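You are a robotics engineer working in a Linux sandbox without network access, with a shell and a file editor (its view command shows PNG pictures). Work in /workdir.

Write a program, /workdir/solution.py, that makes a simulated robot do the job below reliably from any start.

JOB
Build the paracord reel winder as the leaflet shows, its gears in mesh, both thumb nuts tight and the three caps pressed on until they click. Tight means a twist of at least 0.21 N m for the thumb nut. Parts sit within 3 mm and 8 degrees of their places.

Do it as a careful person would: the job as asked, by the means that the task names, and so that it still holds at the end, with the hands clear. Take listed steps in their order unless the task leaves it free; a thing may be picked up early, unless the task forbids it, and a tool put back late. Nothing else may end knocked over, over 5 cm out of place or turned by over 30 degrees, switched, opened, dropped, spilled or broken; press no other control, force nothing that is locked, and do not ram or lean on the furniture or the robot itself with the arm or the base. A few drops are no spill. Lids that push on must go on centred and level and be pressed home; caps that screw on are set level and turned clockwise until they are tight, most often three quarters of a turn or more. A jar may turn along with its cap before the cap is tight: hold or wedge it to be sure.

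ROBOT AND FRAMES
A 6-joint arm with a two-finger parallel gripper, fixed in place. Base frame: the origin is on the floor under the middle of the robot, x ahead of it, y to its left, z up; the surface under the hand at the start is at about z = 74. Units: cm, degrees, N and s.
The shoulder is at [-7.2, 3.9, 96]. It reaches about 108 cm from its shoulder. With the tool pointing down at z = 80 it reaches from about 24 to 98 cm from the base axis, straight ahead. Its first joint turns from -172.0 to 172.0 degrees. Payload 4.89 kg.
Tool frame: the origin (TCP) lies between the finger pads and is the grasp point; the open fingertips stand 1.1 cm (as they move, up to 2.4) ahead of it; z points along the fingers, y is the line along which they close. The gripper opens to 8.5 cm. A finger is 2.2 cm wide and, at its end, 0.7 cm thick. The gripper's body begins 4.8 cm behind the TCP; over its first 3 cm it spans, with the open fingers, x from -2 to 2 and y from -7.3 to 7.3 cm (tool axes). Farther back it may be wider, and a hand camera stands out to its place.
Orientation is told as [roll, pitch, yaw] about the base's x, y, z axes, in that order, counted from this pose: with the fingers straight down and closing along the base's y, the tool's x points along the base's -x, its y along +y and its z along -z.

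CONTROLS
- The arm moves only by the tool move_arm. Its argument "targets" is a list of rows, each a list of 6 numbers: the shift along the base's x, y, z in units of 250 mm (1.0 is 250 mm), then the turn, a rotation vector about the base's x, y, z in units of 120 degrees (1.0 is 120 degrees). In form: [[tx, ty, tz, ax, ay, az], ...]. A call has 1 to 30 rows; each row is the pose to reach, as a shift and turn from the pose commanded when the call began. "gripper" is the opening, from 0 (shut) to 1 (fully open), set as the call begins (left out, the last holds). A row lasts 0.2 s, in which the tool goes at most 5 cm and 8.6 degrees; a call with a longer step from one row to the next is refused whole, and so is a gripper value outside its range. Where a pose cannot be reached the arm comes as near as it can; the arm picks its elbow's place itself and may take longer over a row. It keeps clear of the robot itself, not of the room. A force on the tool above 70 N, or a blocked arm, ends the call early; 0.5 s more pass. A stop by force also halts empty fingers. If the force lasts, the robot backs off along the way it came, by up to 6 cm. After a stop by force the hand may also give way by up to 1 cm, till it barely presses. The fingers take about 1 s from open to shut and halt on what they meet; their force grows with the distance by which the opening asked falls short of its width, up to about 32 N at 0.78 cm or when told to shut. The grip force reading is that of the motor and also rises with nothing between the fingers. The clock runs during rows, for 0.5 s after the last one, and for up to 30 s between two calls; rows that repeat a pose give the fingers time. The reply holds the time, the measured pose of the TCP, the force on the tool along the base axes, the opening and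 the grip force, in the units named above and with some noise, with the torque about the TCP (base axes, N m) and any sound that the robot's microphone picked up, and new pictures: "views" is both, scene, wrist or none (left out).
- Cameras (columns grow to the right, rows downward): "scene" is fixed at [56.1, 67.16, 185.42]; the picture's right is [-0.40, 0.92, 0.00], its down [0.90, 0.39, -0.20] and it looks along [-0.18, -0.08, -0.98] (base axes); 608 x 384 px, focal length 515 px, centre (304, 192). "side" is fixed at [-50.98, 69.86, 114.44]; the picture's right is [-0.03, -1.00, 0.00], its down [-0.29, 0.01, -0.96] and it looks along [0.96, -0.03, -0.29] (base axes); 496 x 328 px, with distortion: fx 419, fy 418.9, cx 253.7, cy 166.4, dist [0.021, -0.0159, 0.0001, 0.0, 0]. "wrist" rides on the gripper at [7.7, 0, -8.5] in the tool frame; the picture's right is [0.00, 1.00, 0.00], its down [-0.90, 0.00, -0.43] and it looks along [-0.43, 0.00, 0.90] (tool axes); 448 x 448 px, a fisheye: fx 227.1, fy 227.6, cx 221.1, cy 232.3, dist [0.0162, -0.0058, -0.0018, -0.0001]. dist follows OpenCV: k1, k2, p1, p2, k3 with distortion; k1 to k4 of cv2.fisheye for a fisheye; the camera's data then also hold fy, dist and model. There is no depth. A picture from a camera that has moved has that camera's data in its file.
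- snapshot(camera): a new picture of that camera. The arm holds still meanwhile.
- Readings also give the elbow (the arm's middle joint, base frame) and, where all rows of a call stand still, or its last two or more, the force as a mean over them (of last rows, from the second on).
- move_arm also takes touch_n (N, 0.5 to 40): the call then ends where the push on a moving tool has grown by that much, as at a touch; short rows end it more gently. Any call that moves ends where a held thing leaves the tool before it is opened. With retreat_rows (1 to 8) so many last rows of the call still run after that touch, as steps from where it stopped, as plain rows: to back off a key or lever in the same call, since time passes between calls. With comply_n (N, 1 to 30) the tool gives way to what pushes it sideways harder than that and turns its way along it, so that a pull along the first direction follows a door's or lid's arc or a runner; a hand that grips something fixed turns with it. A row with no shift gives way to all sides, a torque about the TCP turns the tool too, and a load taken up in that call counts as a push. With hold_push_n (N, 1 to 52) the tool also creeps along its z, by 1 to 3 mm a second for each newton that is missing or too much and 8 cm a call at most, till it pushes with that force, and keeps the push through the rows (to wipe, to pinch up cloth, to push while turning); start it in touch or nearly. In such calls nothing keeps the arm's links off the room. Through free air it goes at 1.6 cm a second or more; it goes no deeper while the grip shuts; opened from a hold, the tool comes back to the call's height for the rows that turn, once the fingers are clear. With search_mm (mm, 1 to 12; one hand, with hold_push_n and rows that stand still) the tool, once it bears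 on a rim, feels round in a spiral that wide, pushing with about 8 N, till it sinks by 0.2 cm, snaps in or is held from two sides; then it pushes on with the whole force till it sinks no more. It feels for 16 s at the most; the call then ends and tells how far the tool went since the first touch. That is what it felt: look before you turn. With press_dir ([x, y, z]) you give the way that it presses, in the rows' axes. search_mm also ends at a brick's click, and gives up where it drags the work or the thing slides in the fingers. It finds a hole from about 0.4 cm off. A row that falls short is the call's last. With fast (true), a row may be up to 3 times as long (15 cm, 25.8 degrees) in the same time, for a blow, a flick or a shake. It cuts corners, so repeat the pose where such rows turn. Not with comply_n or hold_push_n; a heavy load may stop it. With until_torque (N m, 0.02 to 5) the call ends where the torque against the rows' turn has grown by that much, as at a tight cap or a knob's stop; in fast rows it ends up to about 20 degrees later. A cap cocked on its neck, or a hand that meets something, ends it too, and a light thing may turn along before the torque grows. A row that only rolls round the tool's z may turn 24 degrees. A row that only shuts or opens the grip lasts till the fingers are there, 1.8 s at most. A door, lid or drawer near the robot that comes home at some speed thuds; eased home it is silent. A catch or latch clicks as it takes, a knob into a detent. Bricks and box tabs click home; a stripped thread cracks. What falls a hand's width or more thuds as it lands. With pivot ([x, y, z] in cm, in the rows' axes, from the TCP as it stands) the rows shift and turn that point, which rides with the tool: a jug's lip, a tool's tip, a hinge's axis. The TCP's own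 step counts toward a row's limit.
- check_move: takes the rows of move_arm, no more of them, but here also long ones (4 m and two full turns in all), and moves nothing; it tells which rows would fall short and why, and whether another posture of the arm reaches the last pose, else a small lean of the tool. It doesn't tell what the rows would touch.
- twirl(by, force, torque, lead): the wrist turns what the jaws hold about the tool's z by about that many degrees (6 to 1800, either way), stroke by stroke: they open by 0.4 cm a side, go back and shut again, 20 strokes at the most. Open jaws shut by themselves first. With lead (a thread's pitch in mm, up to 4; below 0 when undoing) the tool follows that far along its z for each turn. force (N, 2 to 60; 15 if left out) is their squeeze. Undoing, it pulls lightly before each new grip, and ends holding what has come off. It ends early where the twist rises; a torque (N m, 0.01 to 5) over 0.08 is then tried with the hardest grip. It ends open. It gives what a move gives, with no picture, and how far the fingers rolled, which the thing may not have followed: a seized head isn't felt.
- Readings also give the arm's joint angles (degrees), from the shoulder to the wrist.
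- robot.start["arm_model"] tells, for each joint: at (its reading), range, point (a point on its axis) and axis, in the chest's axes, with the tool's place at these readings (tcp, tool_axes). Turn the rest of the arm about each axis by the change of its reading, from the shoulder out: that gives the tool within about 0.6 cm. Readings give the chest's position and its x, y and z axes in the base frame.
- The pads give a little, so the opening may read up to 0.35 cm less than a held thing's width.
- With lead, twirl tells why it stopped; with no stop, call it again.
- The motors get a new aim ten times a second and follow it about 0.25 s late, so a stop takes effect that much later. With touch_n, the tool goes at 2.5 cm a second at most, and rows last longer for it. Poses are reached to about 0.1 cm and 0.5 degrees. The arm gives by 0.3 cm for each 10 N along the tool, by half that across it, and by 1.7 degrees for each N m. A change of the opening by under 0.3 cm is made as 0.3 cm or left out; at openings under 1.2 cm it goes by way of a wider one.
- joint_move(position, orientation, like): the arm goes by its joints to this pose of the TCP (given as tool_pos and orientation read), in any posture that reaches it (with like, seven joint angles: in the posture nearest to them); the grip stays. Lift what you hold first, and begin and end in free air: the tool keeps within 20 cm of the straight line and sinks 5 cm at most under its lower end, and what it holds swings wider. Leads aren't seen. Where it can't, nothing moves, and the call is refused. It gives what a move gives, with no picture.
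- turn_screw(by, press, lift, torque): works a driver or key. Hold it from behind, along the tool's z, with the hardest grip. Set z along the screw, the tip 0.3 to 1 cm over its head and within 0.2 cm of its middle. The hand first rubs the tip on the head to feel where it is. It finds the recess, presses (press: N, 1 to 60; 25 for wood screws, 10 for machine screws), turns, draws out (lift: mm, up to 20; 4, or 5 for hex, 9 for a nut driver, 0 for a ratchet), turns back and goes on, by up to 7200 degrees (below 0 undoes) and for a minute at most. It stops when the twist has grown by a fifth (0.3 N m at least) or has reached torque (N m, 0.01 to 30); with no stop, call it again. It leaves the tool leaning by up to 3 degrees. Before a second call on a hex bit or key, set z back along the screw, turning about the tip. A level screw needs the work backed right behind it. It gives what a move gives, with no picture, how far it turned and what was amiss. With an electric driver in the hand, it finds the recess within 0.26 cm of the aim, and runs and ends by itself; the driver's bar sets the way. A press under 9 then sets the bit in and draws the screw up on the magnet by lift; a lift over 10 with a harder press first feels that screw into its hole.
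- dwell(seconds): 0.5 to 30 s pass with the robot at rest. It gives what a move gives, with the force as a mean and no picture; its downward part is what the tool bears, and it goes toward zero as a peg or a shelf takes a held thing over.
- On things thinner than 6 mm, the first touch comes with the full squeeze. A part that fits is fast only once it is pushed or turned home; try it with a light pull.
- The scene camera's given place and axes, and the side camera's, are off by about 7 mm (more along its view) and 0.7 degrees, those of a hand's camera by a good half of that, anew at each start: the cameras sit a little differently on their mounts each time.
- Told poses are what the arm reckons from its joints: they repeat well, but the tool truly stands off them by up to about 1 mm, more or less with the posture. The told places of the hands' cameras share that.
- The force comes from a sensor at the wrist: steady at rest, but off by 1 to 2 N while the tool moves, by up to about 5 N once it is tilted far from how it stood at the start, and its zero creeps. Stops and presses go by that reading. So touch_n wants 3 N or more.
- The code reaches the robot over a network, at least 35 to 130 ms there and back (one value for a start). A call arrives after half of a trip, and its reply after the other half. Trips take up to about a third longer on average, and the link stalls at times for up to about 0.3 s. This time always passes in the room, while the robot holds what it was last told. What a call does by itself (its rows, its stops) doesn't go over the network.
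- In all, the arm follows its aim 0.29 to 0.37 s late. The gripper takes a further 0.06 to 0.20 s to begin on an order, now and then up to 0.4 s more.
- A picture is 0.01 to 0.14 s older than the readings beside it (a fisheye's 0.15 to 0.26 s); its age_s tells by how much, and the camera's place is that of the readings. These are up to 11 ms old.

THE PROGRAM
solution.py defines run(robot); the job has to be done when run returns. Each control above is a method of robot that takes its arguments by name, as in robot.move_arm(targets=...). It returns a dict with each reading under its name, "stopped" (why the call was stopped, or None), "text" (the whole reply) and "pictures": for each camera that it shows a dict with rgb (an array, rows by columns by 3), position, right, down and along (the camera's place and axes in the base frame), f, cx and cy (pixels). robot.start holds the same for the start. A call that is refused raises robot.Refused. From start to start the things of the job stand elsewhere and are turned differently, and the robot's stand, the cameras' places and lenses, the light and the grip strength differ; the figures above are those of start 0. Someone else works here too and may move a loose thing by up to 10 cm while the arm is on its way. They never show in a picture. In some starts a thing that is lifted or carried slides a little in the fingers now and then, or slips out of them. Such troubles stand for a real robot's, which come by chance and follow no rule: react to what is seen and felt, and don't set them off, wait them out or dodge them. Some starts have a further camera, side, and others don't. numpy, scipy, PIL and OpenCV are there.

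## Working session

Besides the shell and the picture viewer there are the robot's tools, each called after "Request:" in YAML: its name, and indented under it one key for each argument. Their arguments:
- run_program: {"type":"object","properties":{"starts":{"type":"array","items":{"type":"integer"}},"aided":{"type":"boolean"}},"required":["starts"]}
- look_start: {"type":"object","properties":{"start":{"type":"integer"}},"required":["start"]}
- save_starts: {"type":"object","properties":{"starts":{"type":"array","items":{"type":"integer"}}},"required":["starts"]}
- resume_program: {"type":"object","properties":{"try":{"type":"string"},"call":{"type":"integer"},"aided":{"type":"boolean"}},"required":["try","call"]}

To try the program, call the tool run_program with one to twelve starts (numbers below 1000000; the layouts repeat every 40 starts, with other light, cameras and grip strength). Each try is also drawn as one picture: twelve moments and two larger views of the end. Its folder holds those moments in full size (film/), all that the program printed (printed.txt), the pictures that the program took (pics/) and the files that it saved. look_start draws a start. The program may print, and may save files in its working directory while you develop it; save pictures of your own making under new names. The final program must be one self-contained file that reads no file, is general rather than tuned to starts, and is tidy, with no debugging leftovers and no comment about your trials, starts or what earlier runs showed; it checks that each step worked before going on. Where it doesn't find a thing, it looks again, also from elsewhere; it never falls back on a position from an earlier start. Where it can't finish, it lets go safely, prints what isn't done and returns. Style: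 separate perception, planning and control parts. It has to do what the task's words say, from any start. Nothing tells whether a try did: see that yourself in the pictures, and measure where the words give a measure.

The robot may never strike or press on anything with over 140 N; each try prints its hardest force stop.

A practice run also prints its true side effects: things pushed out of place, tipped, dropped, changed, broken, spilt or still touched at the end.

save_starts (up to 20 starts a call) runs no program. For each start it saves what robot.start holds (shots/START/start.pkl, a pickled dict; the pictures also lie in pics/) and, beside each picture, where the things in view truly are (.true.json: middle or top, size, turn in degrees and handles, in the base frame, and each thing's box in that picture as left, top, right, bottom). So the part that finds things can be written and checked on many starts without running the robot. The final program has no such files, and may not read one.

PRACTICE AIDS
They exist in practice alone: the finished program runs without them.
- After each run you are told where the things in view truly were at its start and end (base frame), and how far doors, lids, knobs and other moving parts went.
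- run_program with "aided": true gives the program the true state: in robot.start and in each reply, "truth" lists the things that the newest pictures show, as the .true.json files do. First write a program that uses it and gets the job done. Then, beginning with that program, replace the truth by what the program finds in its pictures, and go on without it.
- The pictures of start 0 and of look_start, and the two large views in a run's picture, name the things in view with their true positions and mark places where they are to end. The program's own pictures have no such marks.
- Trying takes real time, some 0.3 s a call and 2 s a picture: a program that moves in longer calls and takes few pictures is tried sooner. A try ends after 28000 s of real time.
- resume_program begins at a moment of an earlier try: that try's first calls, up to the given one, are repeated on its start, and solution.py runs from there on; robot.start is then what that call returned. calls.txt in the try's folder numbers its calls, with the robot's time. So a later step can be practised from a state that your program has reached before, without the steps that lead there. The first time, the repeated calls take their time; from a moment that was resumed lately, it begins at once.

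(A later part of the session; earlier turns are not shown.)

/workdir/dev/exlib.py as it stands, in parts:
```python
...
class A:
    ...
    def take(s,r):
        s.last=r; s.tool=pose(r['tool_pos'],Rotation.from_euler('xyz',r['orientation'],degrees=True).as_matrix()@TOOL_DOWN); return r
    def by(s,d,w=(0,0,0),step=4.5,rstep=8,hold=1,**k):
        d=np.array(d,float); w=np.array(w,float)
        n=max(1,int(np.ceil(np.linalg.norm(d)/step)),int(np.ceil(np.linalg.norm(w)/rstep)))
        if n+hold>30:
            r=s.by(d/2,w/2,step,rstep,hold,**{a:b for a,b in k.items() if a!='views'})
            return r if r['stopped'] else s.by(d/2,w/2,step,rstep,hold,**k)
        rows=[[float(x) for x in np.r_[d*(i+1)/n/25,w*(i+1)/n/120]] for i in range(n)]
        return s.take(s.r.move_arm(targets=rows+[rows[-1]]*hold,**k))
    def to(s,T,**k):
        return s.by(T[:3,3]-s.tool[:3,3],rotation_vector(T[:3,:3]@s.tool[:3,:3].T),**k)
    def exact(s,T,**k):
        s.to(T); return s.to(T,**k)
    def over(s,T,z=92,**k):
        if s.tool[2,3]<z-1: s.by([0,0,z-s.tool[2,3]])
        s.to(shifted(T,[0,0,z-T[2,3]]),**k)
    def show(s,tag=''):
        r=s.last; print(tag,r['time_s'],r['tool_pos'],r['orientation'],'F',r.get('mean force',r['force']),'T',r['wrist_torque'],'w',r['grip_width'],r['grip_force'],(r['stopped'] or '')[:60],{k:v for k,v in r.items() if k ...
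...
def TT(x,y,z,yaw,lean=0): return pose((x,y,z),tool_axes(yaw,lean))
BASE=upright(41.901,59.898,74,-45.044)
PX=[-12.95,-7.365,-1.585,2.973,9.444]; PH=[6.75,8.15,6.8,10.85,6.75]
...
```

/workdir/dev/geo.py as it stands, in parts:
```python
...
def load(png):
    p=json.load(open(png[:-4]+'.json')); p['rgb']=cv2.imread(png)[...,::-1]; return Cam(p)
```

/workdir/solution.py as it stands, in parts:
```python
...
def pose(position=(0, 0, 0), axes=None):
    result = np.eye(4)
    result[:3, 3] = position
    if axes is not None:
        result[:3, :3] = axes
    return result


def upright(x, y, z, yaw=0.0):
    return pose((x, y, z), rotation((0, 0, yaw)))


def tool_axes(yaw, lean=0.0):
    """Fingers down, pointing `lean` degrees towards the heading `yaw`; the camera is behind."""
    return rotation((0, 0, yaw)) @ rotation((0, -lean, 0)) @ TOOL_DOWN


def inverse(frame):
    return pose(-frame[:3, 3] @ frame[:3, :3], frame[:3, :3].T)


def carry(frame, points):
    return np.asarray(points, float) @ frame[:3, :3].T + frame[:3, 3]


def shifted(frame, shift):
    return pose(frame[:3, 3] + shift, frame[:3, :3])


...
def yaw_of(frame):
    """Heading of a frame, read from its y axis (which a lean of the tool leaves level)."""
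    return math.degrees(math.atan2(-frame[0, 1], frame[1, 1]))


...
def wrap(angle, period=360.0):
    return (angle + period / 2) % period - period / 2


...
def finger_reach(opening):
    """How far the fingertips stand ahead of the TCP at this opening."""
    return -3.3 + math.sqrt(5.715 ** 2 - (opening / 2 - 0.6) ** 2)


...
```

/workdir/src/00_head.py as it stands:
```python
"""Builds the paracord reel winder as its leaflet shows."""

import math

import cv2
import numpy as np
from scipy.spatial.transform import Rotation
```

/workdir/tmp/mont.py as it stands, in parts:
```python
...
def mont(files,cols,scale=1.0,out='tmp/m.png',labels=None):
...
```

View /workdir/start0/pics/000_scene.png

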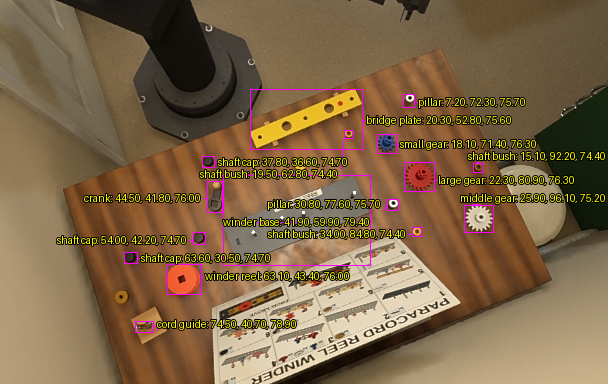

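View /workdir/start0/pics/000_side.png

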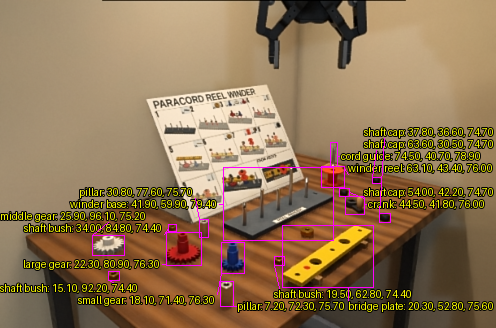

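```bash
cd /workdir && cat tmp/mont.py && ls runs runs/005_start0 | head -40 && python3 -c "
import json
t=json.load(open('shots/0/pics/000_scene.true.json'))
print(t.keys())
for th in t['things']: print(th)
"
```

```text
import sys,cv2,numpy as np
def mont(files,cols,scale=1.0,out='tmp/m.png',labels=None):
    ims=[]
    for i,f in enumerate(files):
        im=cv2.imread(f) if isinstance(f,str) else f
        if scale!=1: im=cv2.resize(im,None,fx=scale,fy=scale,interpolation=cv2.INTER_CUBIC if scale>1 else cv2.INTER_AREA)
        if labels: cv2.putText(im,str(labels[i]),(4,16),0,0.5,(0,255,255),1)
        ims.append(im)
    h=max(i.shape[0] for i in ims); w=max(i.shape[1] for i in ims)
    rows=(len(ims)+cols-1)//cols
    M=np.zeros((rows*h,cols*w,3),np.uint8)
    for i,im in enumerate(ims):
        r,c=divmod(i,cols); M[r*h:r*h+im.shape[0],c*w:c*w+im.shape[1]]=im
    cv2.imwrite(out,M)
runs:
003_start6
004_start0
005_start0
006_start0
007_start0
008_start0

runs/005_start0:
calls.txt
film
film.png
pics
printed.txt
solution.py
dict_keys(['time_s', 'things'])
{'name': 'winder base', 'centre': [41.9, 59.9, 79.4], 'size': [30.5, 9.0, 10.9], 'yaw': -45.0, 'tilt': 0, 'foot_top_z': [74.0, 84.9], 'box': [223, 175, 370, 265]}
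{'name': 'shaft bush', 'centre': [19.5, 62.8, 74.4], 'size': [1.8, 1.8, 0.9], 'yaw': -129.0, 'tilt': 0, 'foot_top_z': [74.0, 74.9], 'box': [344, 130, 353, 138]}
{'name': 'large gear', 'centre': [22.3, 80.9, 76.3], 'size': [6.5, 6.5, 4.7], 'yaw': 123.0, 'tilt': 0, 'foot_top_z': [74.0, 78.7], 'box': [404, 162, 434, 191]}
{'name': 'shaft bush', 'centre': [34.0, 84.8, 74.4], 'size': [1.8, 1.8, 0.9], 'yaw': 54.0, 'tilt': 0, 'foot_top_z': [74.0, 74.9], 'box': [412, 227, 421, 236]}
{'name': 'middle gear', 'centre': [25.9, 96.1, 75.2], 'size': [5.9, 5.9, 2.4], 'yaw': -149.0, 'tilt': 0, 'foot_top_z': [74.0, 76.4], 'box': [464, 205, 493, 232]}
{'name': 'shaft bush', 'centre': [15.1, 92.2, 74.4], 'size': [1.8, 1.8, 0.9], 'yaw': 92.0, 'tilt': 0, 'foot_top_z': [74.0, 74.9], 'box': [473, 163, 483, 172]}
{'name': 'small gear', 'centre': [18.1, 71.4, 76.3], 'size': [4.1, 4.1, 4.7], 'yaw': 90.0, 'tilt': 0, 'foot_top_z': [74.0, 78.7], 'box': [377, 134, 396, 153]}
{'name': 'pillar', 'centre': [7.2, 72.3, 75.7], 'size': [1.8, 1.8, 3.4], 'yaw': 28.0, 'tilt': 0, 'foot_top_z': [74.0, 77.4], 'box': [403, 94, 414, 107]}
{'name': 'pillar', 'centre': [30.8, 77.6, 75.7], 'size': [1.8, 1.8, 3.4], 'yaw': -57.0, 'tilt': 0, 'foot_top_z': [74.0, 77.4], 'box': [387, 199, 398, 210]}
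{'name': 'bridge plate', 'centre': [20.3, 52.8, 75.6], 'size': [25.6, 4.0, 0.8], 'yaw': -43.0, 'tilt': 0, 'foot_top_z': [75.2, 76.0], 'box': [250, 89, 362, 149]}
{'name': 'crank', 'centre': [44.5, 41.8, 76.0], 'size': [6.2, 3.1, 4.0], 'yaw': 15.0, 'tilt': 0, 'foot_top_z': [74.0, 78.0], 'box': [207, 181, 222, 212]}
{'name': 'winder reel', 'centre': [63.1, 43.4, 76.0], 'size': [6.2, 6.2, 4.1], 'yaw': 136.0, 'tilt': 0, 'foot_top_z': [74.0, 78.1], 'box': [167, 264, 201, 294]}
{'name': 'cord guide', 'centre': [74.5, 40.7, 78.9], 'size': [1.6, 1.9, 8.9], 'yaw': -38.0, 'tilt': 0, 'foot_top_z': [74.5, 83.4], 'box': [135, 321, 153, 332]}
{'name': 'shaft cap', 'centre': [54.0, 42.2, 74.7], 'size': [2.4, 2.4, 1.4], 'yaw': 172.0, 'tilt': 0, 'foot_top_z': [74.0, 75.4], 'box': [193, 232, 205, 244]}
{'name': 'shaft cap', 'centre': [63.6, 30.5, 74.7], 'size': [2.4, 2.4, 1.4], 'yaw': 118.0, 'tilt': 0, 'foot_top_z': [74.0, 75.4], 'box': [124, 252, 137, 263]}
{'name': 'shaft cap', 'centre': [37.8, 36.6, 74.7], 'size': [2.4, 2.4, 1.4], 'yaw': -146.0, 'tilt': 0, 'foot_top_z': [74.0, 75.4], 'box': [202, 156, 214, 167]}
```

```bash
cd /workdir && cat > dev/exlib2.py <<'EOF'
PH=[6.8,8.22,6.87,10.87,6.8]
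BY=-45.044
def tip(w): return finger_reach(w)
def pick(a,x,y,ztip,yaw,w,wopen,centre=True):
    z=74+ztip+tip(w)
    T=TT(x,y,z,yaw); a.over(T,z=93,gripper=wopen/8.5); a.exact(shifted(T,[0,0,3])); 
    if centre:
        a.by([0,0,0],[0,0,90]); a.by([0,0,-3],step=1.5); a.by([0,0,0],gripper=0); a.by([0,0,0],gripper=wopen/8.5); a.exact(T)
    else: a.exact(T)
    a.by([0,0,0],gripper=0,views='wrist'); a.show('shut'); G=a.tool.copy(); a.by([0,0,94-z]); return G
def insert(a,i,h,ztop,zseat,yaw,off=(0,0),tag=''):
    "h: TCP height above the part's foot"
    P=carry(BASE,[i if isinstance(i,float) else PX[i],0,0]); T=TT(P[0]+off[0],P[1]+off[1],74+ztop+h+0.4,yaw)
    a.over(T,z=94); a.exact(T,views='wrist'); a.show(tag+' above')
    a.by([0,0,-1.2],step=0.15,touch_n=10); a.show('   enter')
    if a.last['stopped']:
        a.by([0,0,0],hold=10,hold_push_n=6,search_mm=3); a.show('   search')
    d=74+zseat+h-a.tool[2,3]
    a.by([0,0,d],step=0.5,touch_n=10,views='wrist'); a.show('   seat %.2f'%(a.tool[2,3]-74-h))
def release(a,w):
    a.by([0,0,0],gripper=w/8.5); a.by([0,0,94-a.tool[2,3]],views='wrist'); a.show('   left')
EOF
cat > dev/ex5.py <<'EOF'
def run(robot):
    a=A(robot)
    for yaw in (0,90):
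        a.to(TT(25,62,92,yaw)); robot.snapshot(camera='side')
    for (x,y),i in (((19.458,62.766),1),((34.0,84.8),2),((15.1,92.2),3)):
        G=pick(a,x,y,0.2,BY+45,1.8,4); h=G[2,3]-74
        insert(a,i,h,PH[i],max(1.3,PH[i]+0.3-4.8-h),BY,tag='bush'); release(a,2.8)
    for (x,y,yaw,n,zt,w),i,goal in (((18.092,71.382,90.43,12,2.2,2.0),3,0),((25.945,96.141,-148.9,18,1.25,2.14),2,10),((22.256,80.972,122.55,20,2.0,2.0),1,0)):
        per=90 if n!=18 else 20
        gy=BY+45+wrap(yaw-goal-(BY+45),per)
        G=pick(a,x,y,zt,gy,w,4,centre=False); h=G[2,3]-74
        insert(a,i,h,PH[i],2.17-0.3,BY,tag='gear'); release(a,3)
    for (x,y),i in (((7.231,72.267),0),((30.8,77.6),4)):
        G=pick(a,x,y,1.8,BY+45,1.8,4); h=G[2,3]-74
        insert(a,i,h,PH[i],1.0,BY,tag='pillar'); release(a,2.8)
    G=pick(a,20.245,52.737,1.1,-42.9,4,6,centre=False); h=G[2,3]-74
    a.by([0,0,0],views='both')
EOF
cat src/00_head.py src/1*.py src/20*.py dev/exlib.py dev/exlib2.py dev/ex5.py > solution.py
```

```text
(no output)
```

Request:
run_program:
  starts: [0]
  aided: true

```text
start 0: the program ran to its end; ended at 261 s after 146 calls; force stops 0; side effects: wind bridge is still touched; picture: runs/009_start0/film.png
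truly, at the start (base frame, cm): winder base middle [41.9, 59.9, 79.4], turned -45.0 degrees; shaft bush middle [19.5, 62.8, 74.4], turned -129.0 degrees; large gear middle [22.3, 80.9, 76.3], turned 123.0 degrees; shaft bush middle [34.0, 84.8, 74.4], turned 54.0 degrees; middle gear middle [25.9, 96.1, 75.2], turned -149.0 degrees; shaft bush middle [15.1, 92.2, 74.4], turned 92.0 degrees; small gear middle [18.1, 71.4, 76.3], turned 90.0 degrees; pillar middle [7.2, 72.3, 75.7], turned 28.0 degrees; pillar middle [30.8, 77.6, 75.7], turned -57.0 degrees; bridge plate middle [20.3, 52.8, 75.6], turned -43.0 degrees; crank middle [44.5, 41.8, 76.0], turned 15.0 degrees; winder reel middle [63.1, 43.4, 76.0], turned 136.0 degrees; cord guide middle [74.5, 40.7, 78.9], turned -38.0 degrees; shaft cap middle [54.0, 42.2, 74.7], turned 172.0 degrees; shaft cap middle [63.6, 30.5, 74.7], turned 118.0 degrees; shaft cap middle [37.8, 36.6, 74.7], turned -146.0 degrees
truly, at the end (base frame, cm): winder base middle [41.9, 59.9, 79.4], turned -45.0 degrees; shaft bush middle [36.7, 65.1, 75.8], turned -174.0 degrees; large gear middle [36.7, 65.1, 78.6], turned 45.0 degrees; shaft bush middle [40.8, 61.1, 75.8], turned 9.0 degrees; middle gear middle [25.9, 96.1, 75.2], turned -149.0 degrees; shaft bush middle [44.0, 57.8, 75.8], turned 49.0 degrees; small gear middle [44.0, 57.8, 78.6], turned 45.0 degrees; pillar middle [8.0, 62.8, 75.7], turned 24.0 degrees; pillar middle [48.6, 53.2, 77.1], turned -102.0 degrees; bridge plate middle [20.3, 52.7, 92.2], turned -43.0 degrees; crank middle [44.5, 41.8, 76.0], turned 15.0 degrees; winder reel middle [63.1, 43.4, 76.0], turned 136.0 degrees; cord guide middle [74.5, 40.7, 78.9], turned -38.0 degrees; shaft cap middle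 [54.0, 42.2, 74.7], turned 172.0 degrees; shaft cap middle [63.6, 30.5, 74.7], turned 118.0 degrees; shaft cap middle [37.8, 36.6, 74.7], turned -146.0 degrees
.1, -44.8] F [0.3, 0.5, -1.3] T [-0.07, 0.03, -0.01] w 2.99 0.1  
shut 143.3 [29.21, 88.13, 89.75] [0.9, -0.3, -7.8] F [-0.03, 0.0, 0.38] T [-0.05, 0.03, -0.01] w 0.0 25.9  
gear above 149.8 [40.77, 60.98, 97.05] [-0.2, 0.1, -44.9] F [0.7, 0.1, -0.5] T [-0.01, 0.09, -0.02] w 0.0 25.8  
   enter 152.3 [40.76, 60.99, 95.81] [-0.2, 0.1, -44.9] F [0.5, -0.1, -0.1] T [0.01, 0.05, 0.0] w 0.0 26.1  
   seat 1.90 155.0 [40.75, 60.97, 91.65] [-0.2, 0.1, -44.9] F [0.3, 0.1, -0.1] T [-0.02, 0.04, 0.02] w 0.0 25.9  
   left 157.8 [40.75, 60.97, 93.99] [-0.2, 0.1, -44.9] F [0.0, 0.0, -1.2] T [0.0, 0.0, -0.02] w 2.99 0.0  
shut 167.2 [22.26, 80.91, 78.41] [0.2, 0.3, 32.5] F [0.06, 0.39, -0.22] T [-0.04, -0.02, 0.0] w 2.07 31.9  
gear above 174.2 [36.64, 65.09, 87.05] [0.3, 0.0, -44.8] F [0.2, 0.2, -0.6] T [-0.03, 0.01, 0.0] w 2.07 31.4  
   enter 176.7 [36.69, 65.11, 85.87] [0.3, 0.0, -44.8] F [0.5, 0.7, -0.7] T [-0.11, 0.07, 0.0] w 2.07 32.3  
   seat 2.31 180.0 [36.69, 65.08, 80.72] [0.3, 0.1, -44.8] F [-0.6, -1.6, 8.7] T [-0.15, 0.17, 0.02] w 2.07 32.0  
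   left 183.4 [36.69, 65.09, 93.52] [0.3, 0.1, -44.8] F [0.8, 0.7, -1.6] T [-0.1, 0.11, -0.02] w 2.99 0.1  
shut 202.5 [7.23, 72.27, 78.25] [0.0, -0.2, 0.0] F [0.43, 0.3, -0.42] T [-0.05, 0.04, -0.01] w 0.0 25.7  
pillar above 208.7 [32.73, 69.16, 85.5] [0.0, -0.1, -45.0] F [0.5, -0.1, -0.1] T [0.01, 0.07, 0.0] w 0.0 26.1  
   enter 211.2 [32.67, 69.12, 84.29] [0.0, -0.1, -45.0] F [0.3, 0.2, 0.1] T [-0.04, 0.05, 0.01] w 0.0 25.9  
   seat 4.94 212.9 [32.67, 69.14, 83.19] [0.0, -0.1, -45.0] F [-0.1, 0.1, 0.6] T [0.0, -0.02, 0.01] w 0.0 22.3 stopped in row 5: the force on the tool changed by as much a 
   left 216.1 [32.71, 69.1, 93.96] [-0.1, 0.2, -45.0] F [0.4, -0.6, -0.7] T [0.07, 0.06, -0.02] w 2.79 0.0  
shut 234.7 [30.8, 77.55, 78.23] [-0.1, -0.1, 0.1] F [0.46, 0.38, -0.05] T [-0.08, 0.04, 0.0] w 1.77 32.3  
pillar above 241.1 [48.56, 53.24, 85.43] [0.0, 0.3, -44.9] F [0.3, 0.4, -0.2] T [-0.06, 0.03, 0.0] w 1.77 32.6  
   enter 243.6 [48.55, 53.26, 84.23] [0.0, 0.3, -44.9] F [0.5, 0.2, -0.5] T [-0.02, 0.07, -0.01] w 1.77 32.0  
   seat 1.41 246.5 [48.57, 53.2, 79.64] [0.0, 0.3, -44.9] F [-0.1, -0.1, 0.7] T [0.01, -0.04, 0.02] w 1.77 32.1 stopped in row 11: the force on the tool changed by as much  
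   left 249.7 [48.58, 53.23, 93.98] [0.1, 0.3, -44.9] F [0.5, -0.6, -0.7] T [0.09, 0.07, -0.01] w 2.75 0.0  
shut 258.4 [20.26, 52.74, 77.4] [-0.3, 0.1, -43.2] F [0.11, -0.04, -0.25] T [-0.03, 0.04, 0.0] w 4.01 30.9
```

```bash
cd /workdir && cat runs/009_start0/printed.txt | cut -c1-260 | head -40; ls runs/009_start0/pics | head -50
```

```text
shut 25.6 [19.4, 62.77, 76.56] [-0.1, 0.0, 0.1] F [0.38, -0.21, -0.2] T [0.06, 0.01, 0.0] w 1.8 32.1  
bush above 31.8 [36.69, 65.11, 85.17] [-0.2, -0.2, -45.1] F [0.6, -0.5, -0.6] T [0.07, 0.08, 0.01] w 1.8 31.6  
   enter 34.3 [36.67, 65.14, 84.03] [-0.2, -0.2, -45.1] F [0.4, 0.2, 0.0] T [-0.02, 0.04, 0.0] w 1.8 31.8  
   seat 1.40 37.8 [36.69, 65.17, 77.96] [-0.2, -0.2, -45.1] F [0.4, -0.2, 2.7] T [-0.06, 0.11, 0.0] w 1.8 31.8  
   left 40.8 [36.66, 65.18, 94.01] [-0.2, -0.2, -45.1] F [0.9, 0.2, -0.4] T [-0.03, 0.14, -0.01] w 2.75 0.1  
shut 59.5 [34.03, 84.83, 76.67] [0.1, -0.1, 0.4] F [0.24, 0.54, -0.54] T [-0.08, 0.02, 0.0] w 1.77 31.9  
bush above 65.9 [40.8, 60.99, 83.97] [-0.3, -0.1, -45.3] F [-0.3, -0.6, -0.2] T [0.08, -0.03, 0.0] w 1.77 32.2  
   enter 68.4 [40.83, 61.01, 82.76] [-0.3, -0.1, -45.3] F [0.4, 0.2, -0.1] T [-0.02, 0.06, 0.0] w 1.77 32.5  
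   seat 1.41 71.3 [40.84, 61.06, 78.08] [-0.3, -0.1, -45.3] F [0.4, -0.1, 1.6] T [-0.02, 0.09, 0.0] w 1.77 32.1  
   left 74.5 [40.83, 61.04, 93.98] [-0.2, -0.1, -45.3] F [0.2, 0.5, -1.5] T [-0.05, 0.04, -0.01] w 2.75 0.1  
shut 94.0 [15.09, 92.07, 76.55] [0.1, 0.0, 0.3] F [0.51, 0.08, -0.02] T [-0.01, 0.08, 0.01] w 1.8 31.7  
bush above 101.6 [44.01, 57.79, 87.85] [0.2, 0.3, -45.1] F [1.0, 0.5, -0.3] T [-0.08, 0.12, 0.0] w 1.8 31.8  
   enter 104.1 [44.01, 57.8, 86.61] [0.2, 0.3, -45.1] F [0.8, 0.2, -0.2] T [-0.05, 0.09, 0.01] w 1.8 32.4  
   seat 3.84 107.6 [44.01, 57.8, 80.39] [0.2, 0.3, -45.1] F [0.6, 0.1, 0.1] T [-0.02, 0.06, 0.02] w 1.8 31.6  
   left 110.6 [43.94, 57.77, 93.96] [0.2, 0.3, -45.1] F [0.7, -0.4, -1.2] T [0.06, 0.1, -0.03] w 2.79 0.2  
shut 119.4 [18.03, 71.42, 78.6] [0.2, 0.0, 0.2] F [0.1, -0.04, 0.16] T [-0.01, -0.02, 0.0] w 2.07 31.6  
gear above 125.5 [43.92, 57.81, 89.84] [0.1, -0.1, -44.8] F [-0.1, 0.0, -0.1] T [0.0, -0.03, 0.0] w 2.07 31.6  
   enter 128.1 [43.95, 57.84, 88.69] [0.1, -0.1, -44.8] F [0.1, 0.2, 0.3] T [-0.03, 0.01, 0.0] w 2.07 31.2  
   seat 2.31 132.3 [43.98, 57.88, 80.91] [0.1, -0.1, -44.8] F [-1.4, -1.7, 9.2] T [-0.06, 0.06, 0.0] w 2.07 31.5  
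   left 135.6 [43.97, 57.81, 93.57] [0.1, -0.1, -44.8] F [0.3, 0.5, -1.3] T [-0.07, 0.03, -0.01] w 2.99 0.1  
shut 143.3 [29.21, 88.13, 89.75] [0.9, -0.3, -7.8] F [-0.03, 0.0, 0.38] T [-0.05, 0.03, -0.01] w 0.0 25.9  
gear above 149.8 [40.77, 60.98, 97.05] [-0.2, 0.1, -44.9] F [0.7, 0.1, -0.5] T [-0.01, 0.09, -0.02] w 0.0 25.8  
   enter 152.3 [40.76, 60.99, 95.81] [-0.2, 0.1, -44.9] F [0.5, -0.1, -0.1] T [0.01, 0.05, 0.0] w 0.0 26.1  
   seat 1.90 155.0 [40.75, 60.97, 91.65] [-0.2, 0.1, -44.9] F [0.3, 0.1, -0.1] T [-0.02, 0.04, 0.02] w 0.0 25.9  
   left 157.8 [40.75, 60.97, 93.99] [-0.2, 0.1, -44.9] F [0.0, 0.0, -1.2] T [0.0, 0.0, -0.02] w 2.99 0.0  
shut 167.2 [22.26, 80.91, 78.41] [0.2, 0.3, 32.5] F [0.06, 0.39, -0.22] T [-0.04, -0.02, 0.0] w 2.07 31.9  
gear above 174.2 [36.64, 65.09, 87.05] [0.3, 0.0, -44.8] F [0.2, 0.2, -0.6] T [-0.03, 0.01, 0.0] w 2.07 31.4  
   enter 176.7 [36.69, 65.11, 85.87] [0.3, 0.0, -44.8] F [0.5, 0.7, -0.7] T [-0.11, 0.07, 0.0] w 2.07 32.3  
   seat 2.31 180.0 [36.69, 65.08, 80.72] [0.3, 0.1, -44.8] F [-0.6, -1.6, 8.7] T [-0.15, 0.17, 0.02] w 2.07 32.0  
   left 183.4 [36.69, 65.09, 93.52] [0.3, 0.1, -44.8] F [0.8, 0.7, -1.6] T [-0.1, 0.11, -0.02] w 2.99 0.1  
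shut 202.5 [7.23, 72.27, 78.25] [0.0, -0.2, 0.0] F [0.43, 0.3, -0.42] T [-0.05, 0.04, -0.01] w 0.0 25.7  
pillar above 208.7 [32.73, 69.16, 85.5] [0.0, -0.1, -45.0] F [0.5, -0.1, -0.1] T [0.01, 0.07, 0.0] w 0.0 26.1  
   enter 211.2 [32.67, 69.12, 84.29] [0.0, -0.1, -45.0] F [0.3, 0.2, 0.1] T [-0.04, 0.05, 0.01] w 0.0 25.9  
   seat 4.94 212.9 [32.67, 69.14, 83.19] [0.0, -0.1, -45.0] F [-0.1, 0.1, 0.6] T [0.0, -0.02, 0.01] w 0.0 22.3 stopped in row 5: the force on the tool changed by as much a 
   left 216.1 [32.71, 69.1, 93.96] [-0.1, 0.2, -45.0] F [0.4, -0.6, -0.7] T [0.07, 0.06, -0.02] w 2.79 0.0  
shut 234.7 [30.8, 77.55, 78.23] [-0.1, -0.1, 0.1] F [0.46, 0.38, -0.05] T [-0.08, 0.04, 0.0] w 1.77 32.3  
pillar above 241.1 [48.56, 53.24, 85.43] [0.0, 0.3, -44.9] F [0.3, 0.4, -0.2] T [-0.06, 0.03, 0.0] w 1.77 32.6  
   enter 243.6 [48.55, 53.26, 84.23] [0.0, 0.3, -44.9] F [0.5, 0.2, -0.5] T [-0.02, 0.07, -0.01] w 1.77 32.0  
   seat 1.41 246.5 [48.57, 53.2, 79.64] [0.0, 0.3, -44.9] F [-0.1, -0.1, 0.7] T [0.01, -0.04, 0.02] w 1.77 32.1 stopped in row 11: the force on the tool changed by as much  
   left 249.7 [48.58, 53.23, 93.98] [0.1, 0.3, -44.9] F [0.5, -0.6, -0.7] T [0.09, 0.07, -0.01] w 2.75 0.0  
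000_scene.json
000_scene.png
000_side.json
000_side.png
000_wrist.json
000_wrist.png
002_side.json
002_side.png
005_side.json
005_side.png
018_wrist.json
018_wrist.png
023_wrist.json
023_wrist.png
025_wrist.json
025_wrist.png
028_wrist.json
028_wrist.png
041_wrist.json
041_wrist.png
046_wrist.json
046_wrist.png
049_wrist.json
049_wrist.png
051_wrist.json
051_wrist.png
065_wrist.json
065_wrist.png
071_wrist.json
071_wrist.png
073_wrist.json
073_wrist.png
076_wrist.json
076_wrist.png
083_wrist.json
083_wrist.png
088_wrist.json
088_wrist.png
091_wrist.json
091_wrist.png
093_wrist.json
093_wrist.png
100_wrist.json
100_wrist.png
106_wrist.json
106_wrist.png
109_wrist.json
109_wrist.png
111_wrist.json
111_wrist.png
```

View /workdir/runs/009_start0/film.png

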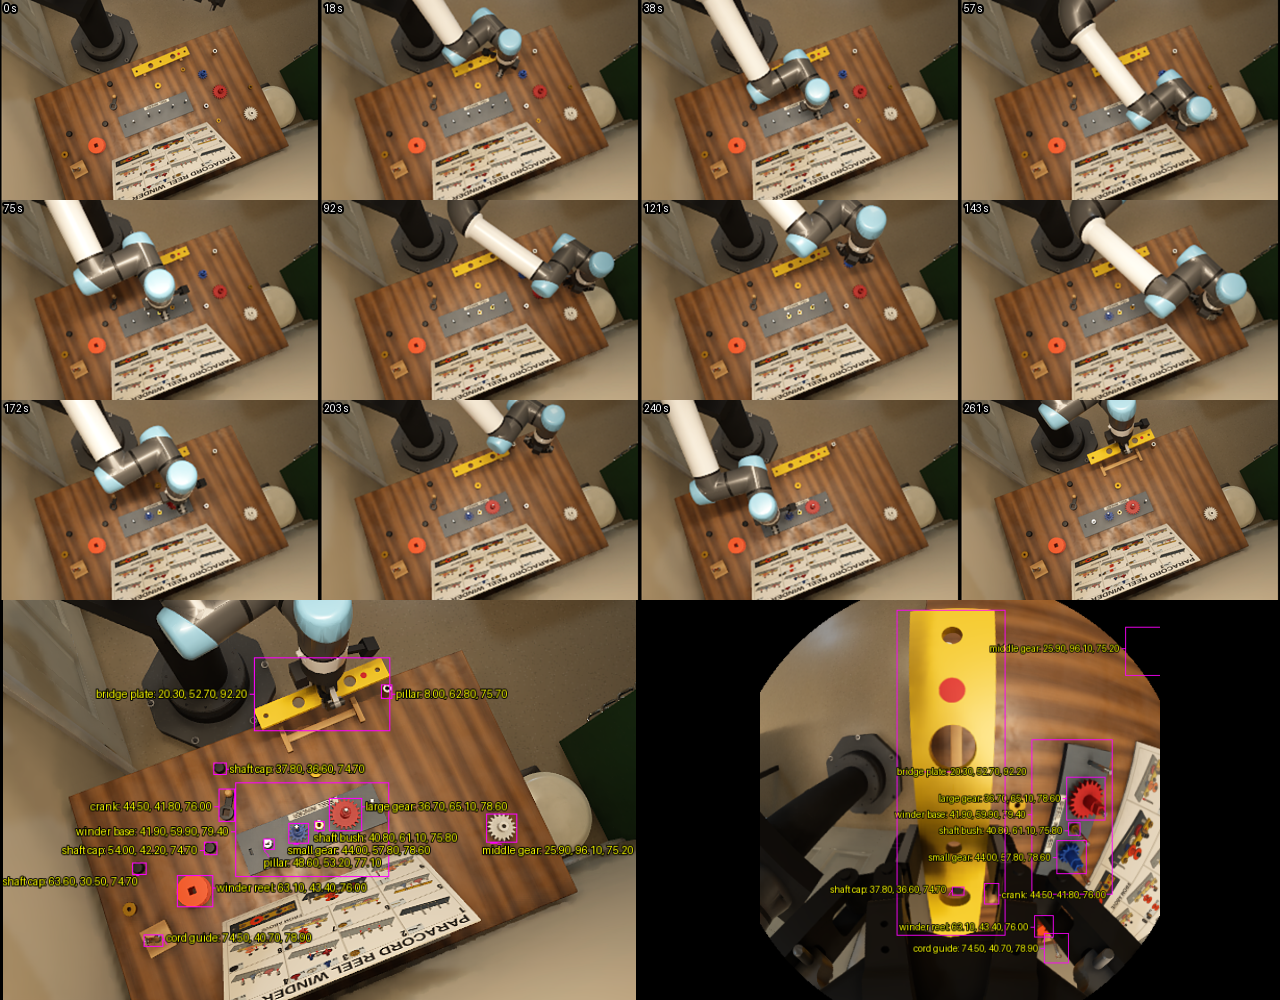

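```bash
cd /workdir && tail -12 runs/009_start0/calls.txt | cut -c1-200; cat > dev/ex6.py <<'EOF'
def run(robot):
    a=A(robot)
    # middle gear with lean
    lean=20; gy=78.0
    L=tool_axes(gy,lean); c=np.array([25.945,96.141,74+2.0]); 
    T=pose(c-L[:,2]*(tip(2.14)-0.9),L)
    a.over(T,z=93,gripper=4.5/8.5); a.exact(shifted(T,[0,0,3])); a.exact(T); a.by([0,0,0],gripper=0,views='wrist'); a.show('shut')
    H=inverse(a.tool)@upright(25.945,96.141,74,-148.9)
    a.by([0,0,5]); a.by([0,-10,10])
    best=min(range(18),key=lambda k:abs(wrap(yaw_of(BASE@upright(PX[2],0,0,10+20*k)@inverse(H))-45)))
    G=lambda z:BASE@upright(PX[2],0,z,10+20*best)@inverse(H)
    print('place yaw',yaw_of(G(0)))
    best=min(range(18),key=lambda k:abs(wrap(yaw_of(BASE@upright(PX[2],0,0,10+20*k)@inverse(H))-(BY+180))))
    a.over(G(7.3),z=95); a.exact(G(7.3),views='wrist'); a.show('above'); a.by([0,0,-1.2],step=.15,touch_n=10); a.show('enter')
    if a.last['stopped']: a.by([0,0,0],hold=10,hold_push_n=6,search_mm=3,press_dir=[0,0,-1]); a.show('   search')
    a.by([0,0,G(1.9)[2,3]-a.tool[2,3]],step=.3,touch_n=10,views='wrist'); a.show('seat %.2f'%((a.tool@H)[2,3]-74)); print(a.last['stopped'])
    release(a,3)
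    G=pick(a,8.0,62.8,1.8,BY+45,1.8,4); h=G[2,3]-74
    insert(a,0,h,PH[0],1.0,BY,tag='pillar'); release(a,2.8)
    G=pick(a,20.245,52.737,1.1,-42.9,4,6,centre=False); h=G[2,3]-74
    H=inverse(G)@upright(20.245,52.737,75.2,-42.9)
    G=lambda z:BASE@upright(-1.755,0,z,0)@inverse(H)
    a.by([0,0,3]);a.over(G(11.3),z=95); a.exact(G(11.3),views='both'); a.show('plate above')
    a.by([0,0,-4],step=.5,touch_n=10,views='wrist'); a.show('z %.2f'%((a.tool@H)[2,3]-74))
    a.by([0,0,G(4.4)[2,3]-a.tool[2,3]],step=.15,touch_n=10,views='wrist'); a.show('seat %.2f'%((a.tool@H)[2,3]-74))
    release(a,5)
    a.to(TT(36,54,90,45),views='both')
EOF
cat src/00_head.py src/1*.py src/20*.py dev/exlib.py dev/exlib2.py dev/ex6.py > solution.py
```

```text
135 243.6 s move_arm
136 246.5 s move_arm
137 248.0 s move_arm
138 249.7 s move_arm
139 252.0 s move_arm
140 253.5 s move_arm
141 254.6 s move_arm
142 255.7 s move_arm
143 256.8 s move_arm
144 258.4 s move_arm
145 260.2 s move_arm
146 261.2 s move_arm
```

Request:
resume_program:
  try: "009_start0"
  call: 138
  aided: true

```text
start 0: the program ran to its end; ended at 343 s after 50 calls; force stops 0; side effects: none; picture: runs/010_start0/film.png
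truly, at the start (base frame, cm): winder base middle [41.9, 59.9, 79.4], turned -45.0 degrees; shaft bush middle [19.5, 62.8, 74.4], turned -129.0 degrees; large gear middle [22.3, 80.9, 76.3], turned 123.0 degrees; shaft bush middle [34.0, 84.8, 74.4], turned 54.0 degrees; middle gear middle [25.9, 96.1, 75.2], turned -149.0 degrees; shaft bush middle [15.1, 92.2, 74.4], turned 92.0 degrees; small gear middle [18.1, 71.4, 76.3], turned 90.0 degrees; pillar middle [7.2, 72.3, 75.7], turned 28.0 degrees; pillar middle [30.8, 77.6, 75.7], turned -57.0 degrees; bridge plate middle [20.3, 52.8, 75.6], turned -43.0 degrees; crank middle [44.5, 41.8, 76.0], turned 15.0 degrees; winder reel middle [63.1, 43.4, 76.0], turned 136.0 degrees; cord guide middle [74.5, 40.7, 78.9], turned -38.0 degrees; shaft cap middle [54.0, 42.2, 74.7], turned 172.0 degrees; shaft cap middle [63.6, 30.5, 74.7], turned 118.0 degrees; shaft cap middle [37.8, 36.6, 74.7], turned -146.0 degrees
truly, at the end (base frame, cm): winder base middle [41.9, 59.9, 79.4], turned -45.0 degrees; shaft bush middle [36.7, 65.1, 75.8], turned -174.0 degrees; large gear middle [36.7, 65.1, 78.6], turned 45.0 degrees; shaft bush middle [40.8, 61.1, 75.8], turned 9.0 degrees; middle gear middle [40.8, 61.0, 77.5], turned -95.0 degrees; shaft bush middle [44.0, 57.8, 75.8], turned 49.0 degrees; small gear middle [44.0, 57.8, 78.6], turned 45.0 degrees; pillar middle [32.7, 69.1, 77.1], turned -21.0 degrees; pillar middle [48.6, 53.2, 77.1], turned -102.0 degrees; bridge plate middle [40.7, 61.2, 79.6], turned -45.0 degrees; crank middle [44.5, 41.8, 76.0], turned 15.0 degrees; winder reel middle [63.1, 43.4, 76.0], turned 136.0 degrees; cord guide middle [74.5, 40.7, 78.9], turned -38.0 degrees; shaft cap middle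 [54.0, 42.2, 74.7], turned 172.0 degrees; shaft cap middle [63.6, 30.5, 74.7], turned 118.0 degrees; shaft cap middle [37.8, 36.6, 74.7], turned -146.0 degrees
shut 260.3 [25.83, 95.67, 77.61] [0.0, -20.2, 78.3] F [0.43, -0.01, 2.1] T [-0.06, -0.04, -0.02] w 2.07 31.9  
place yaw 52.155999999999985
above 269.3 [41.05, 60.63, 84.97] [-0.1, -20.1, 132.3] F [0.5, 0.9, -0.6] T [-0.11, 0.06, 0.05] w 2.07 31.8  
enter 271.8 [41.06, 60.66, 83.69] [-0.1, -20.1, 132.3] F [-0.2, 0.2, -0.2] T [-0.04, -0.04, 0.01] w 2.07 31.7  
seat 2.30 275.7 [41.06, 60.67, 79.91] [-0.1, -20.2, 132.2] F [0.2, 0.1, 0.2] T [-0.01, -0.03, 0.0] w 2.07 31.6 stopped in row 15: the force on the tool changed by as much  
stopped in row 15: the force on the tool changed by as much as was asked; the commanded pose now lies on the row's line, as far along as the tool got
   left 278.7 [41.06, 60.66, 93.99] [-0.1, -20.2, 132.2] F [0.1, 0.7, -1.0] T [-0.05, 0.04, 0.01] w 2.99 0.1  
shut 299.7 [8.05, 62.83, 78.25] [-0.1, -0.1, 0.2] F [0.07, 0.47, -0.04] T [-0.08, -0.01, 0.0] w 1.8 31.4  
pillar above 305.8 [32.73, 69.03, 85.45] [-0.1, 0.1, -45.2] F [0.0, 0.7, -0.2] T [-0.1, 0.0, 0.01] w 1.8 32.2  
   enter 308.3 [32.78, 69.02, 84.28] [-0.1, 0.1, -45.2] F [1.3, -0.9, 0.2] T [-0.01, 0.1, 0.01] w 1.8 32.2  
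   seat 1.38 311.4 [32.79, 69.02, 79.63] [-0.1, 0.1, -45.2] F [0.4, 0.6, 0.5] T [-0.09, -0.04, 0.0] w 1.8 31.5 stopped in row 12: the force on the tool changed by as much  
   left 314.6 [32.78, 69.01, 93.99] [0.0, 0.2, -45.2] F [0.4, 0.4, -1.0] T [-0.06, 0.04, -0.01] w 2.75 0.2  
shut 323.1 [20.24, 52.75, 77.32] [0.3, 0.1, -42.8] F [0.56, 0.31, 0.04] T [-0.04, 0.06, 0.01] w 4.01 32.2  
plate above 330.2 [40.61, 61.17, 87.38] [0.7, 0.1, -45.3] F [0.7, 0.6, -1.2] T [-0.08, 0.09, 0.01] w 4.01 31.3  
z 7.29 332.7 [40.65, 61.13, 83.41] [0.7, 0.2, -45.3] F [0.1, -0.2, -0.8] T [0.03, 0.01, 0.01] w 4.01 31.6  
seat 5.22 337.1 [40.64, 61.18, 81.34] [0.5, 0.4, -45.2] F [0.4, 0.2, 0.6] T [-0.03, 0.03, -0.02] w 4.01 31.7 stopped in row 19: the force on the tool changed by as much  
   left 340.0 [40.63, 61.15, 94.04] [0.4, 0.0, -45.2] F [0.2, 0.2, -0.9] T [-0.02, 0.02, -0.01] w 5.03 0.0
```

```bash
cd /workdir && ls runs/010_start0/pics | grep png | tr '\n' ' '; python3 -c "
import sys,glob; sys.path.insert(0,'tmp')
from mont import mont
f=sorted(glob.glob('runs/010_start0/pics/*_wrist.png'))
mont(f[-6:],3,1.2,'tmp/m.png',labels=[x[-13:] for x in f[-6:]])"; grep -l . runs/010_start0/pics/*true* 2>/dev/null | tail -2
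```

```text
170_wrist.png 177_wrist.png 184_wrist.png 186_wrist.png 188_wrist.png 199_wrist.png 204_wrist.png 206_wrist.png 208_wrist.png 215_wrist.png 220_scene.png 220_wrist.png 221_wrist.png 222_wrist.png 224_wrist.png 225_scene.png 225_wrist.png 
```

View /workdir/tmp/m.png

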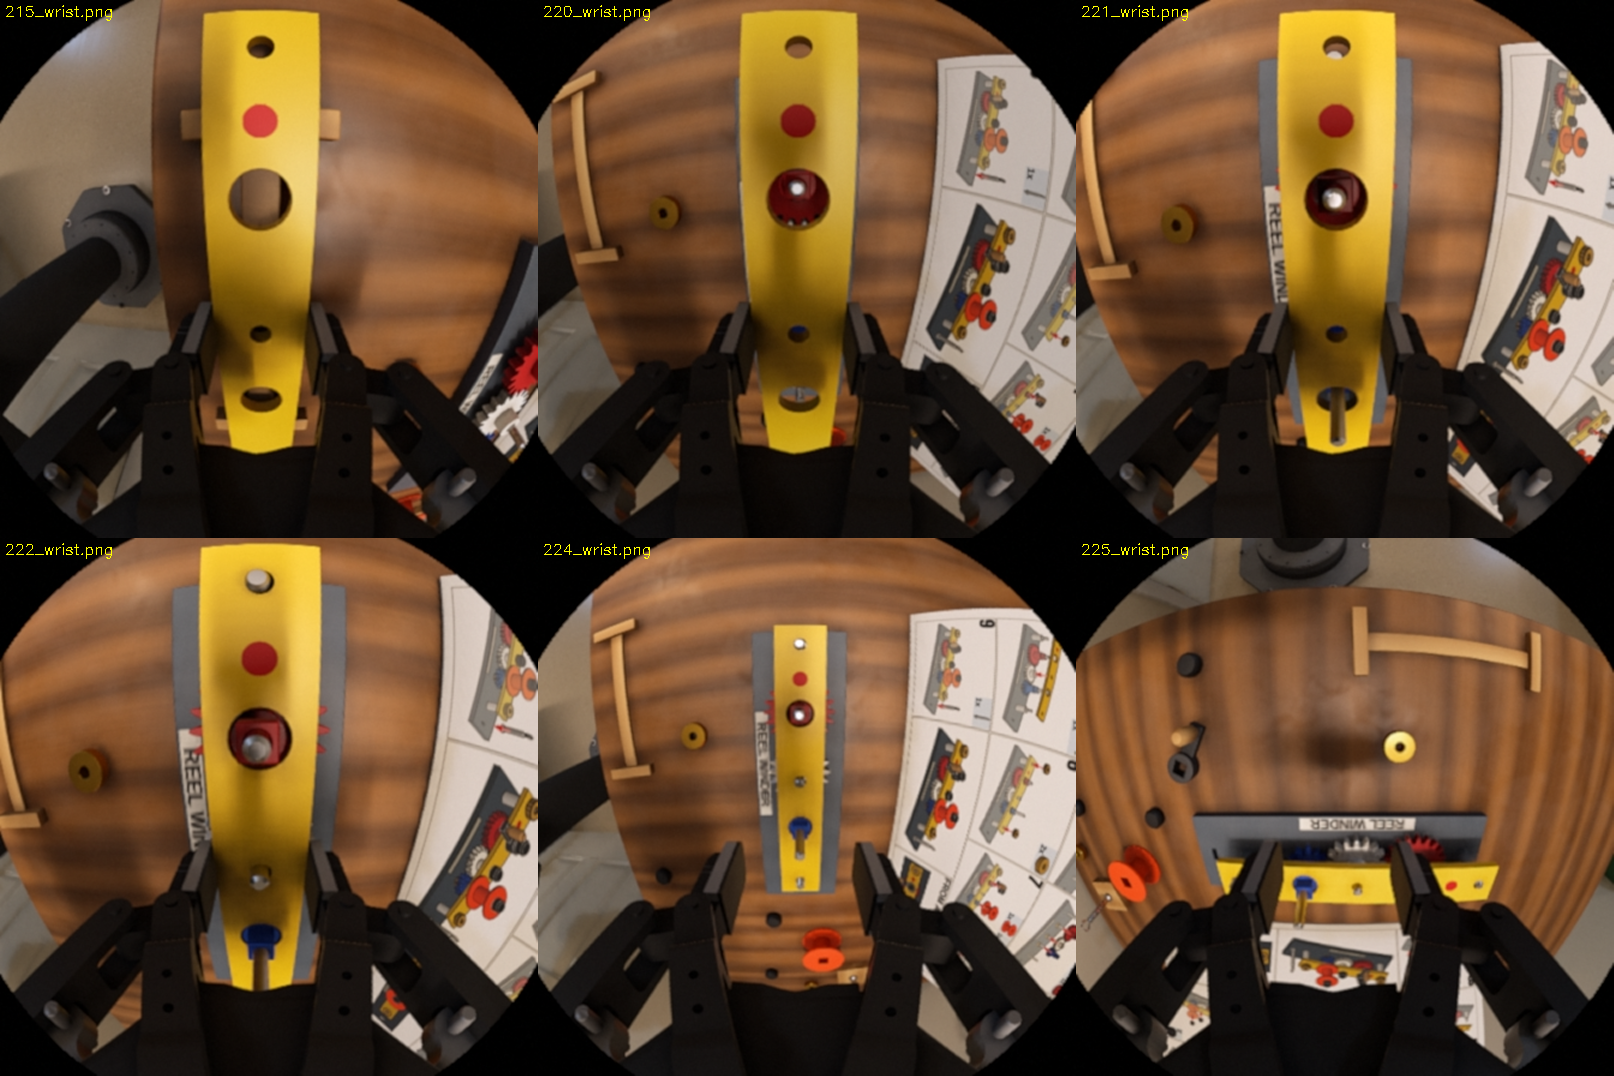

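```bash
cd /workdir && cat > dev/ex7.py <<'EOF'
def run(robot):
    a=A(robot)
    for x in (-11,-3,7):
        p=carry(BASE,[x,-9,7]); a.to(pose(p,tool_axes(45,60)),gripper=1,views='wrist'); a.show('look')
    a.by([0,0,12]); 
    for x in (-4.3,-10.5,6.5):
        p=carry(BASE,[x,0,6.5+2.4]); T=TT(*p,BY); a.over(T,z=92,gripper=0); a.to(T); a.by([0,0,-1.5],step=.15,touch_n=15); a.show('press %.2f'%(a.tool[2,3]-74-2.4)); a.by([0,0,10])
EOF
cat src/00_head.py src/1*.py src/20*.py dev/exlib.py dev/exlib2.py dev/ex7.py > solution.py; tail -1 runs/010_start0/calls.txt
```

```text
188 343.3 s move_arm
```

Request:
resume_program:
  try: "010_start0"
  call: 188
  aided: true

```text
start 0: the program ran to its end; ended at 375 s after 16 calls; force stops 0; side effects: none; picture: runs/011_start0/film.png
truly, at the start (base frame, cm): winder base middle [41.9, 59.9, 79.4], turned -45.0 degrees; shaft bush middle [19.5, 62.8, 74.4], turned -129.0 degrees; large gear middle [22.3, 80.9, 76.3], turned 123.0 degrees; shaft bush middle [34.0, 84.8, 74.4], turned 54.0 degrees; middle gear middle [25.9, 96.1, 75.2], turned -149.0 degrees; shaft bush middle [15.1, 92.2, 74.4], turned 92.0 degrees; small gear middle [18.1, 71.4, 76.3], turned 90.0 degrees; pillar middle [7.2, 72.3, 75.7], turned 28.0 degrees; pillar middle [30.8, 77.6, 75.7], turned -57.0 degrees; bridge plate middle [20.3, 52.8, 75.6], turned -43.0 degrees; crank middle [44.5, 41.8, 76.0], turned 15.0 degrees; winder reel middle [63.1, 43.4, 76.0], turned 136.0 degrees; cord guide middle [74.5, 40.7, 78.9], turned -38.0 degrees; shaft cap middle [54.0, 42.2, 74.7], turned 172.0 degrees; shaft cap middle [63.6, 30.5, 74.7], turned 118.0 degrees; shaft cap middle [37.8, 36.6, 74.7], turned -146.0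 degrees
truly, at the end (base frame, cm): winder base middle [41.9, 59.9, 79.4], turned -45.0 degrees; large gear middle [36.7, 65.1, 78.6], turned 45.0 degrees; shaft bush middle [40.8, 61.1, 75.8], turned 9.0 degrees; middle gear middle [40.8, 61.0, 77.5], turned -95.0 degrees; small gear middle [44.0, 57.8, 78.6], turned 46.0 degrees; pillar middle [32.7, 69.1, 77.1], turned -21.0 degrees; pillar middle [48.6, 53.2, 77.1], turned -102.0 degrees; bridge plate middle [40.7, 61.2, 79.2], turned -45.0 degrees; crank middle [44.5, 41.8, 76.0], turned 15.0 degrees; winder reel middle [63.1, 43.4, 76.0], turned 136.0 degrees; cord guide middle [74.5, 40.7, 78.9], turned -38.0 degrees; shaft cap middle [54.0, 42.2, 74.7], turned 172.0 degrees; shaft cap middle [63.6, 30.5, 74.7], turned 118.0 degrees; shaft cap middle [37.8, 36.6, 74.7], turned -146.0 degrees; thumb nut middle [30.4, 55.8, 74.7], turned 48.0 degrees; thumb nut middle [71.7, 32.8, 74.7], turned 0.0 degrees
look 345.8 [27.7, 61.34, 80.99] [-0.4, -59.8, 45.3] F [0.7, -0.9, 0.3] T [0.05, 0.0, 0.06] w 8.53 0.0  
look 347.1 [33.45, 55.66, 81.06] [0.4, -59.9, 45.0] F [0.3, -1.0, -0.4] T [0.11, -0.07, 0.02] w 8.53 0.1  
look 348.7 [40.46, 48.58, 80.96] [-0.1, -60.2, 44.9] F [-0.7, -0.7, -0.4] T [0.1, -0.15, -0.1] w 8.53 0.0  
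press 5.53 358.3 [38.91, 62.96, 81.93] [0.2, 0.0, -44.9] F [-1.2, -1.8, 10.6] T [-0.13, 0.11, 0.02] w 0.0 22.4  
press 5.54 365.4 [34.48, 67.36, 81.94] [0.2, 0.1, -44.9] F [-1.5, -1.4, 10.6] T [-0.25, 0.03, 0.0] w 0.0 22.3  
press 5.54 373.0 [46.49, 55.28, 81.94] [0.0, 0.1, -45.3] F [-1.4, -1.2, 11.1] T [-0.16, 0.09, 0.03] w 0.0 22.0
```

```bash
cd /workdir && python3 -c "
import sys,glob; sys.path.insert(0,'tmp')
from mont import mont
f=sorted(glob.glob('runs/011_start0/pics/*_wrist.png'))
mont(f[-3:],3,1.3,'tmp/m.png',labels=[x[-13:] for x in f[-3:]])"; tail -1 runs/011_start0/calls.txt
cat > dev/ex8.py <<'EOF'
def run(robot):
    a=A(robot)
    G=pick(a,30.4,55.8,0.3,BY+45,2.7,5); h=G[2,3]-74
    P=carry(BASE,[PX[0],0,0]); T=TT(P[0],P[1],74+6.8+h+0.4,45)
    a.over(T,z=94); a.exact(T,views='wrist'); a.show('above')
    a.by([0,0,-1.2],step=0.1,touch_n=6,views='wrist'); a.show('   enter %.2f'%(a.tool[2,3]-74-h))
    a.by([0,0,0],hold=5,hold_push_n=5); a.show('   push %.2f'%(a.tool[2,3]-74-h))
    for k in range(4):
        a.take(robot.twirl(by=360,force=15,torque=0.3,lead=1.5)); a.show('twirl %.2f'%(a.tool[2,3]-74-h)); print(a.last['text'])
        a.by([0,0,0],views='wrist'); print([ (t['name'],t['centre'],t['yaw'],t.get('tilt')) for t in a.last['truth'] if t['name'] in('thumb nut','winder base')])
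    a.by([0,0,10],views='wrist')
EOF
cat src/00_head.py src/1*.py src/20*.py dev/exlib.py dev/exlib2.py dev/ex8.py > solution.py
```

```text
204 374.5 s move_arm
```

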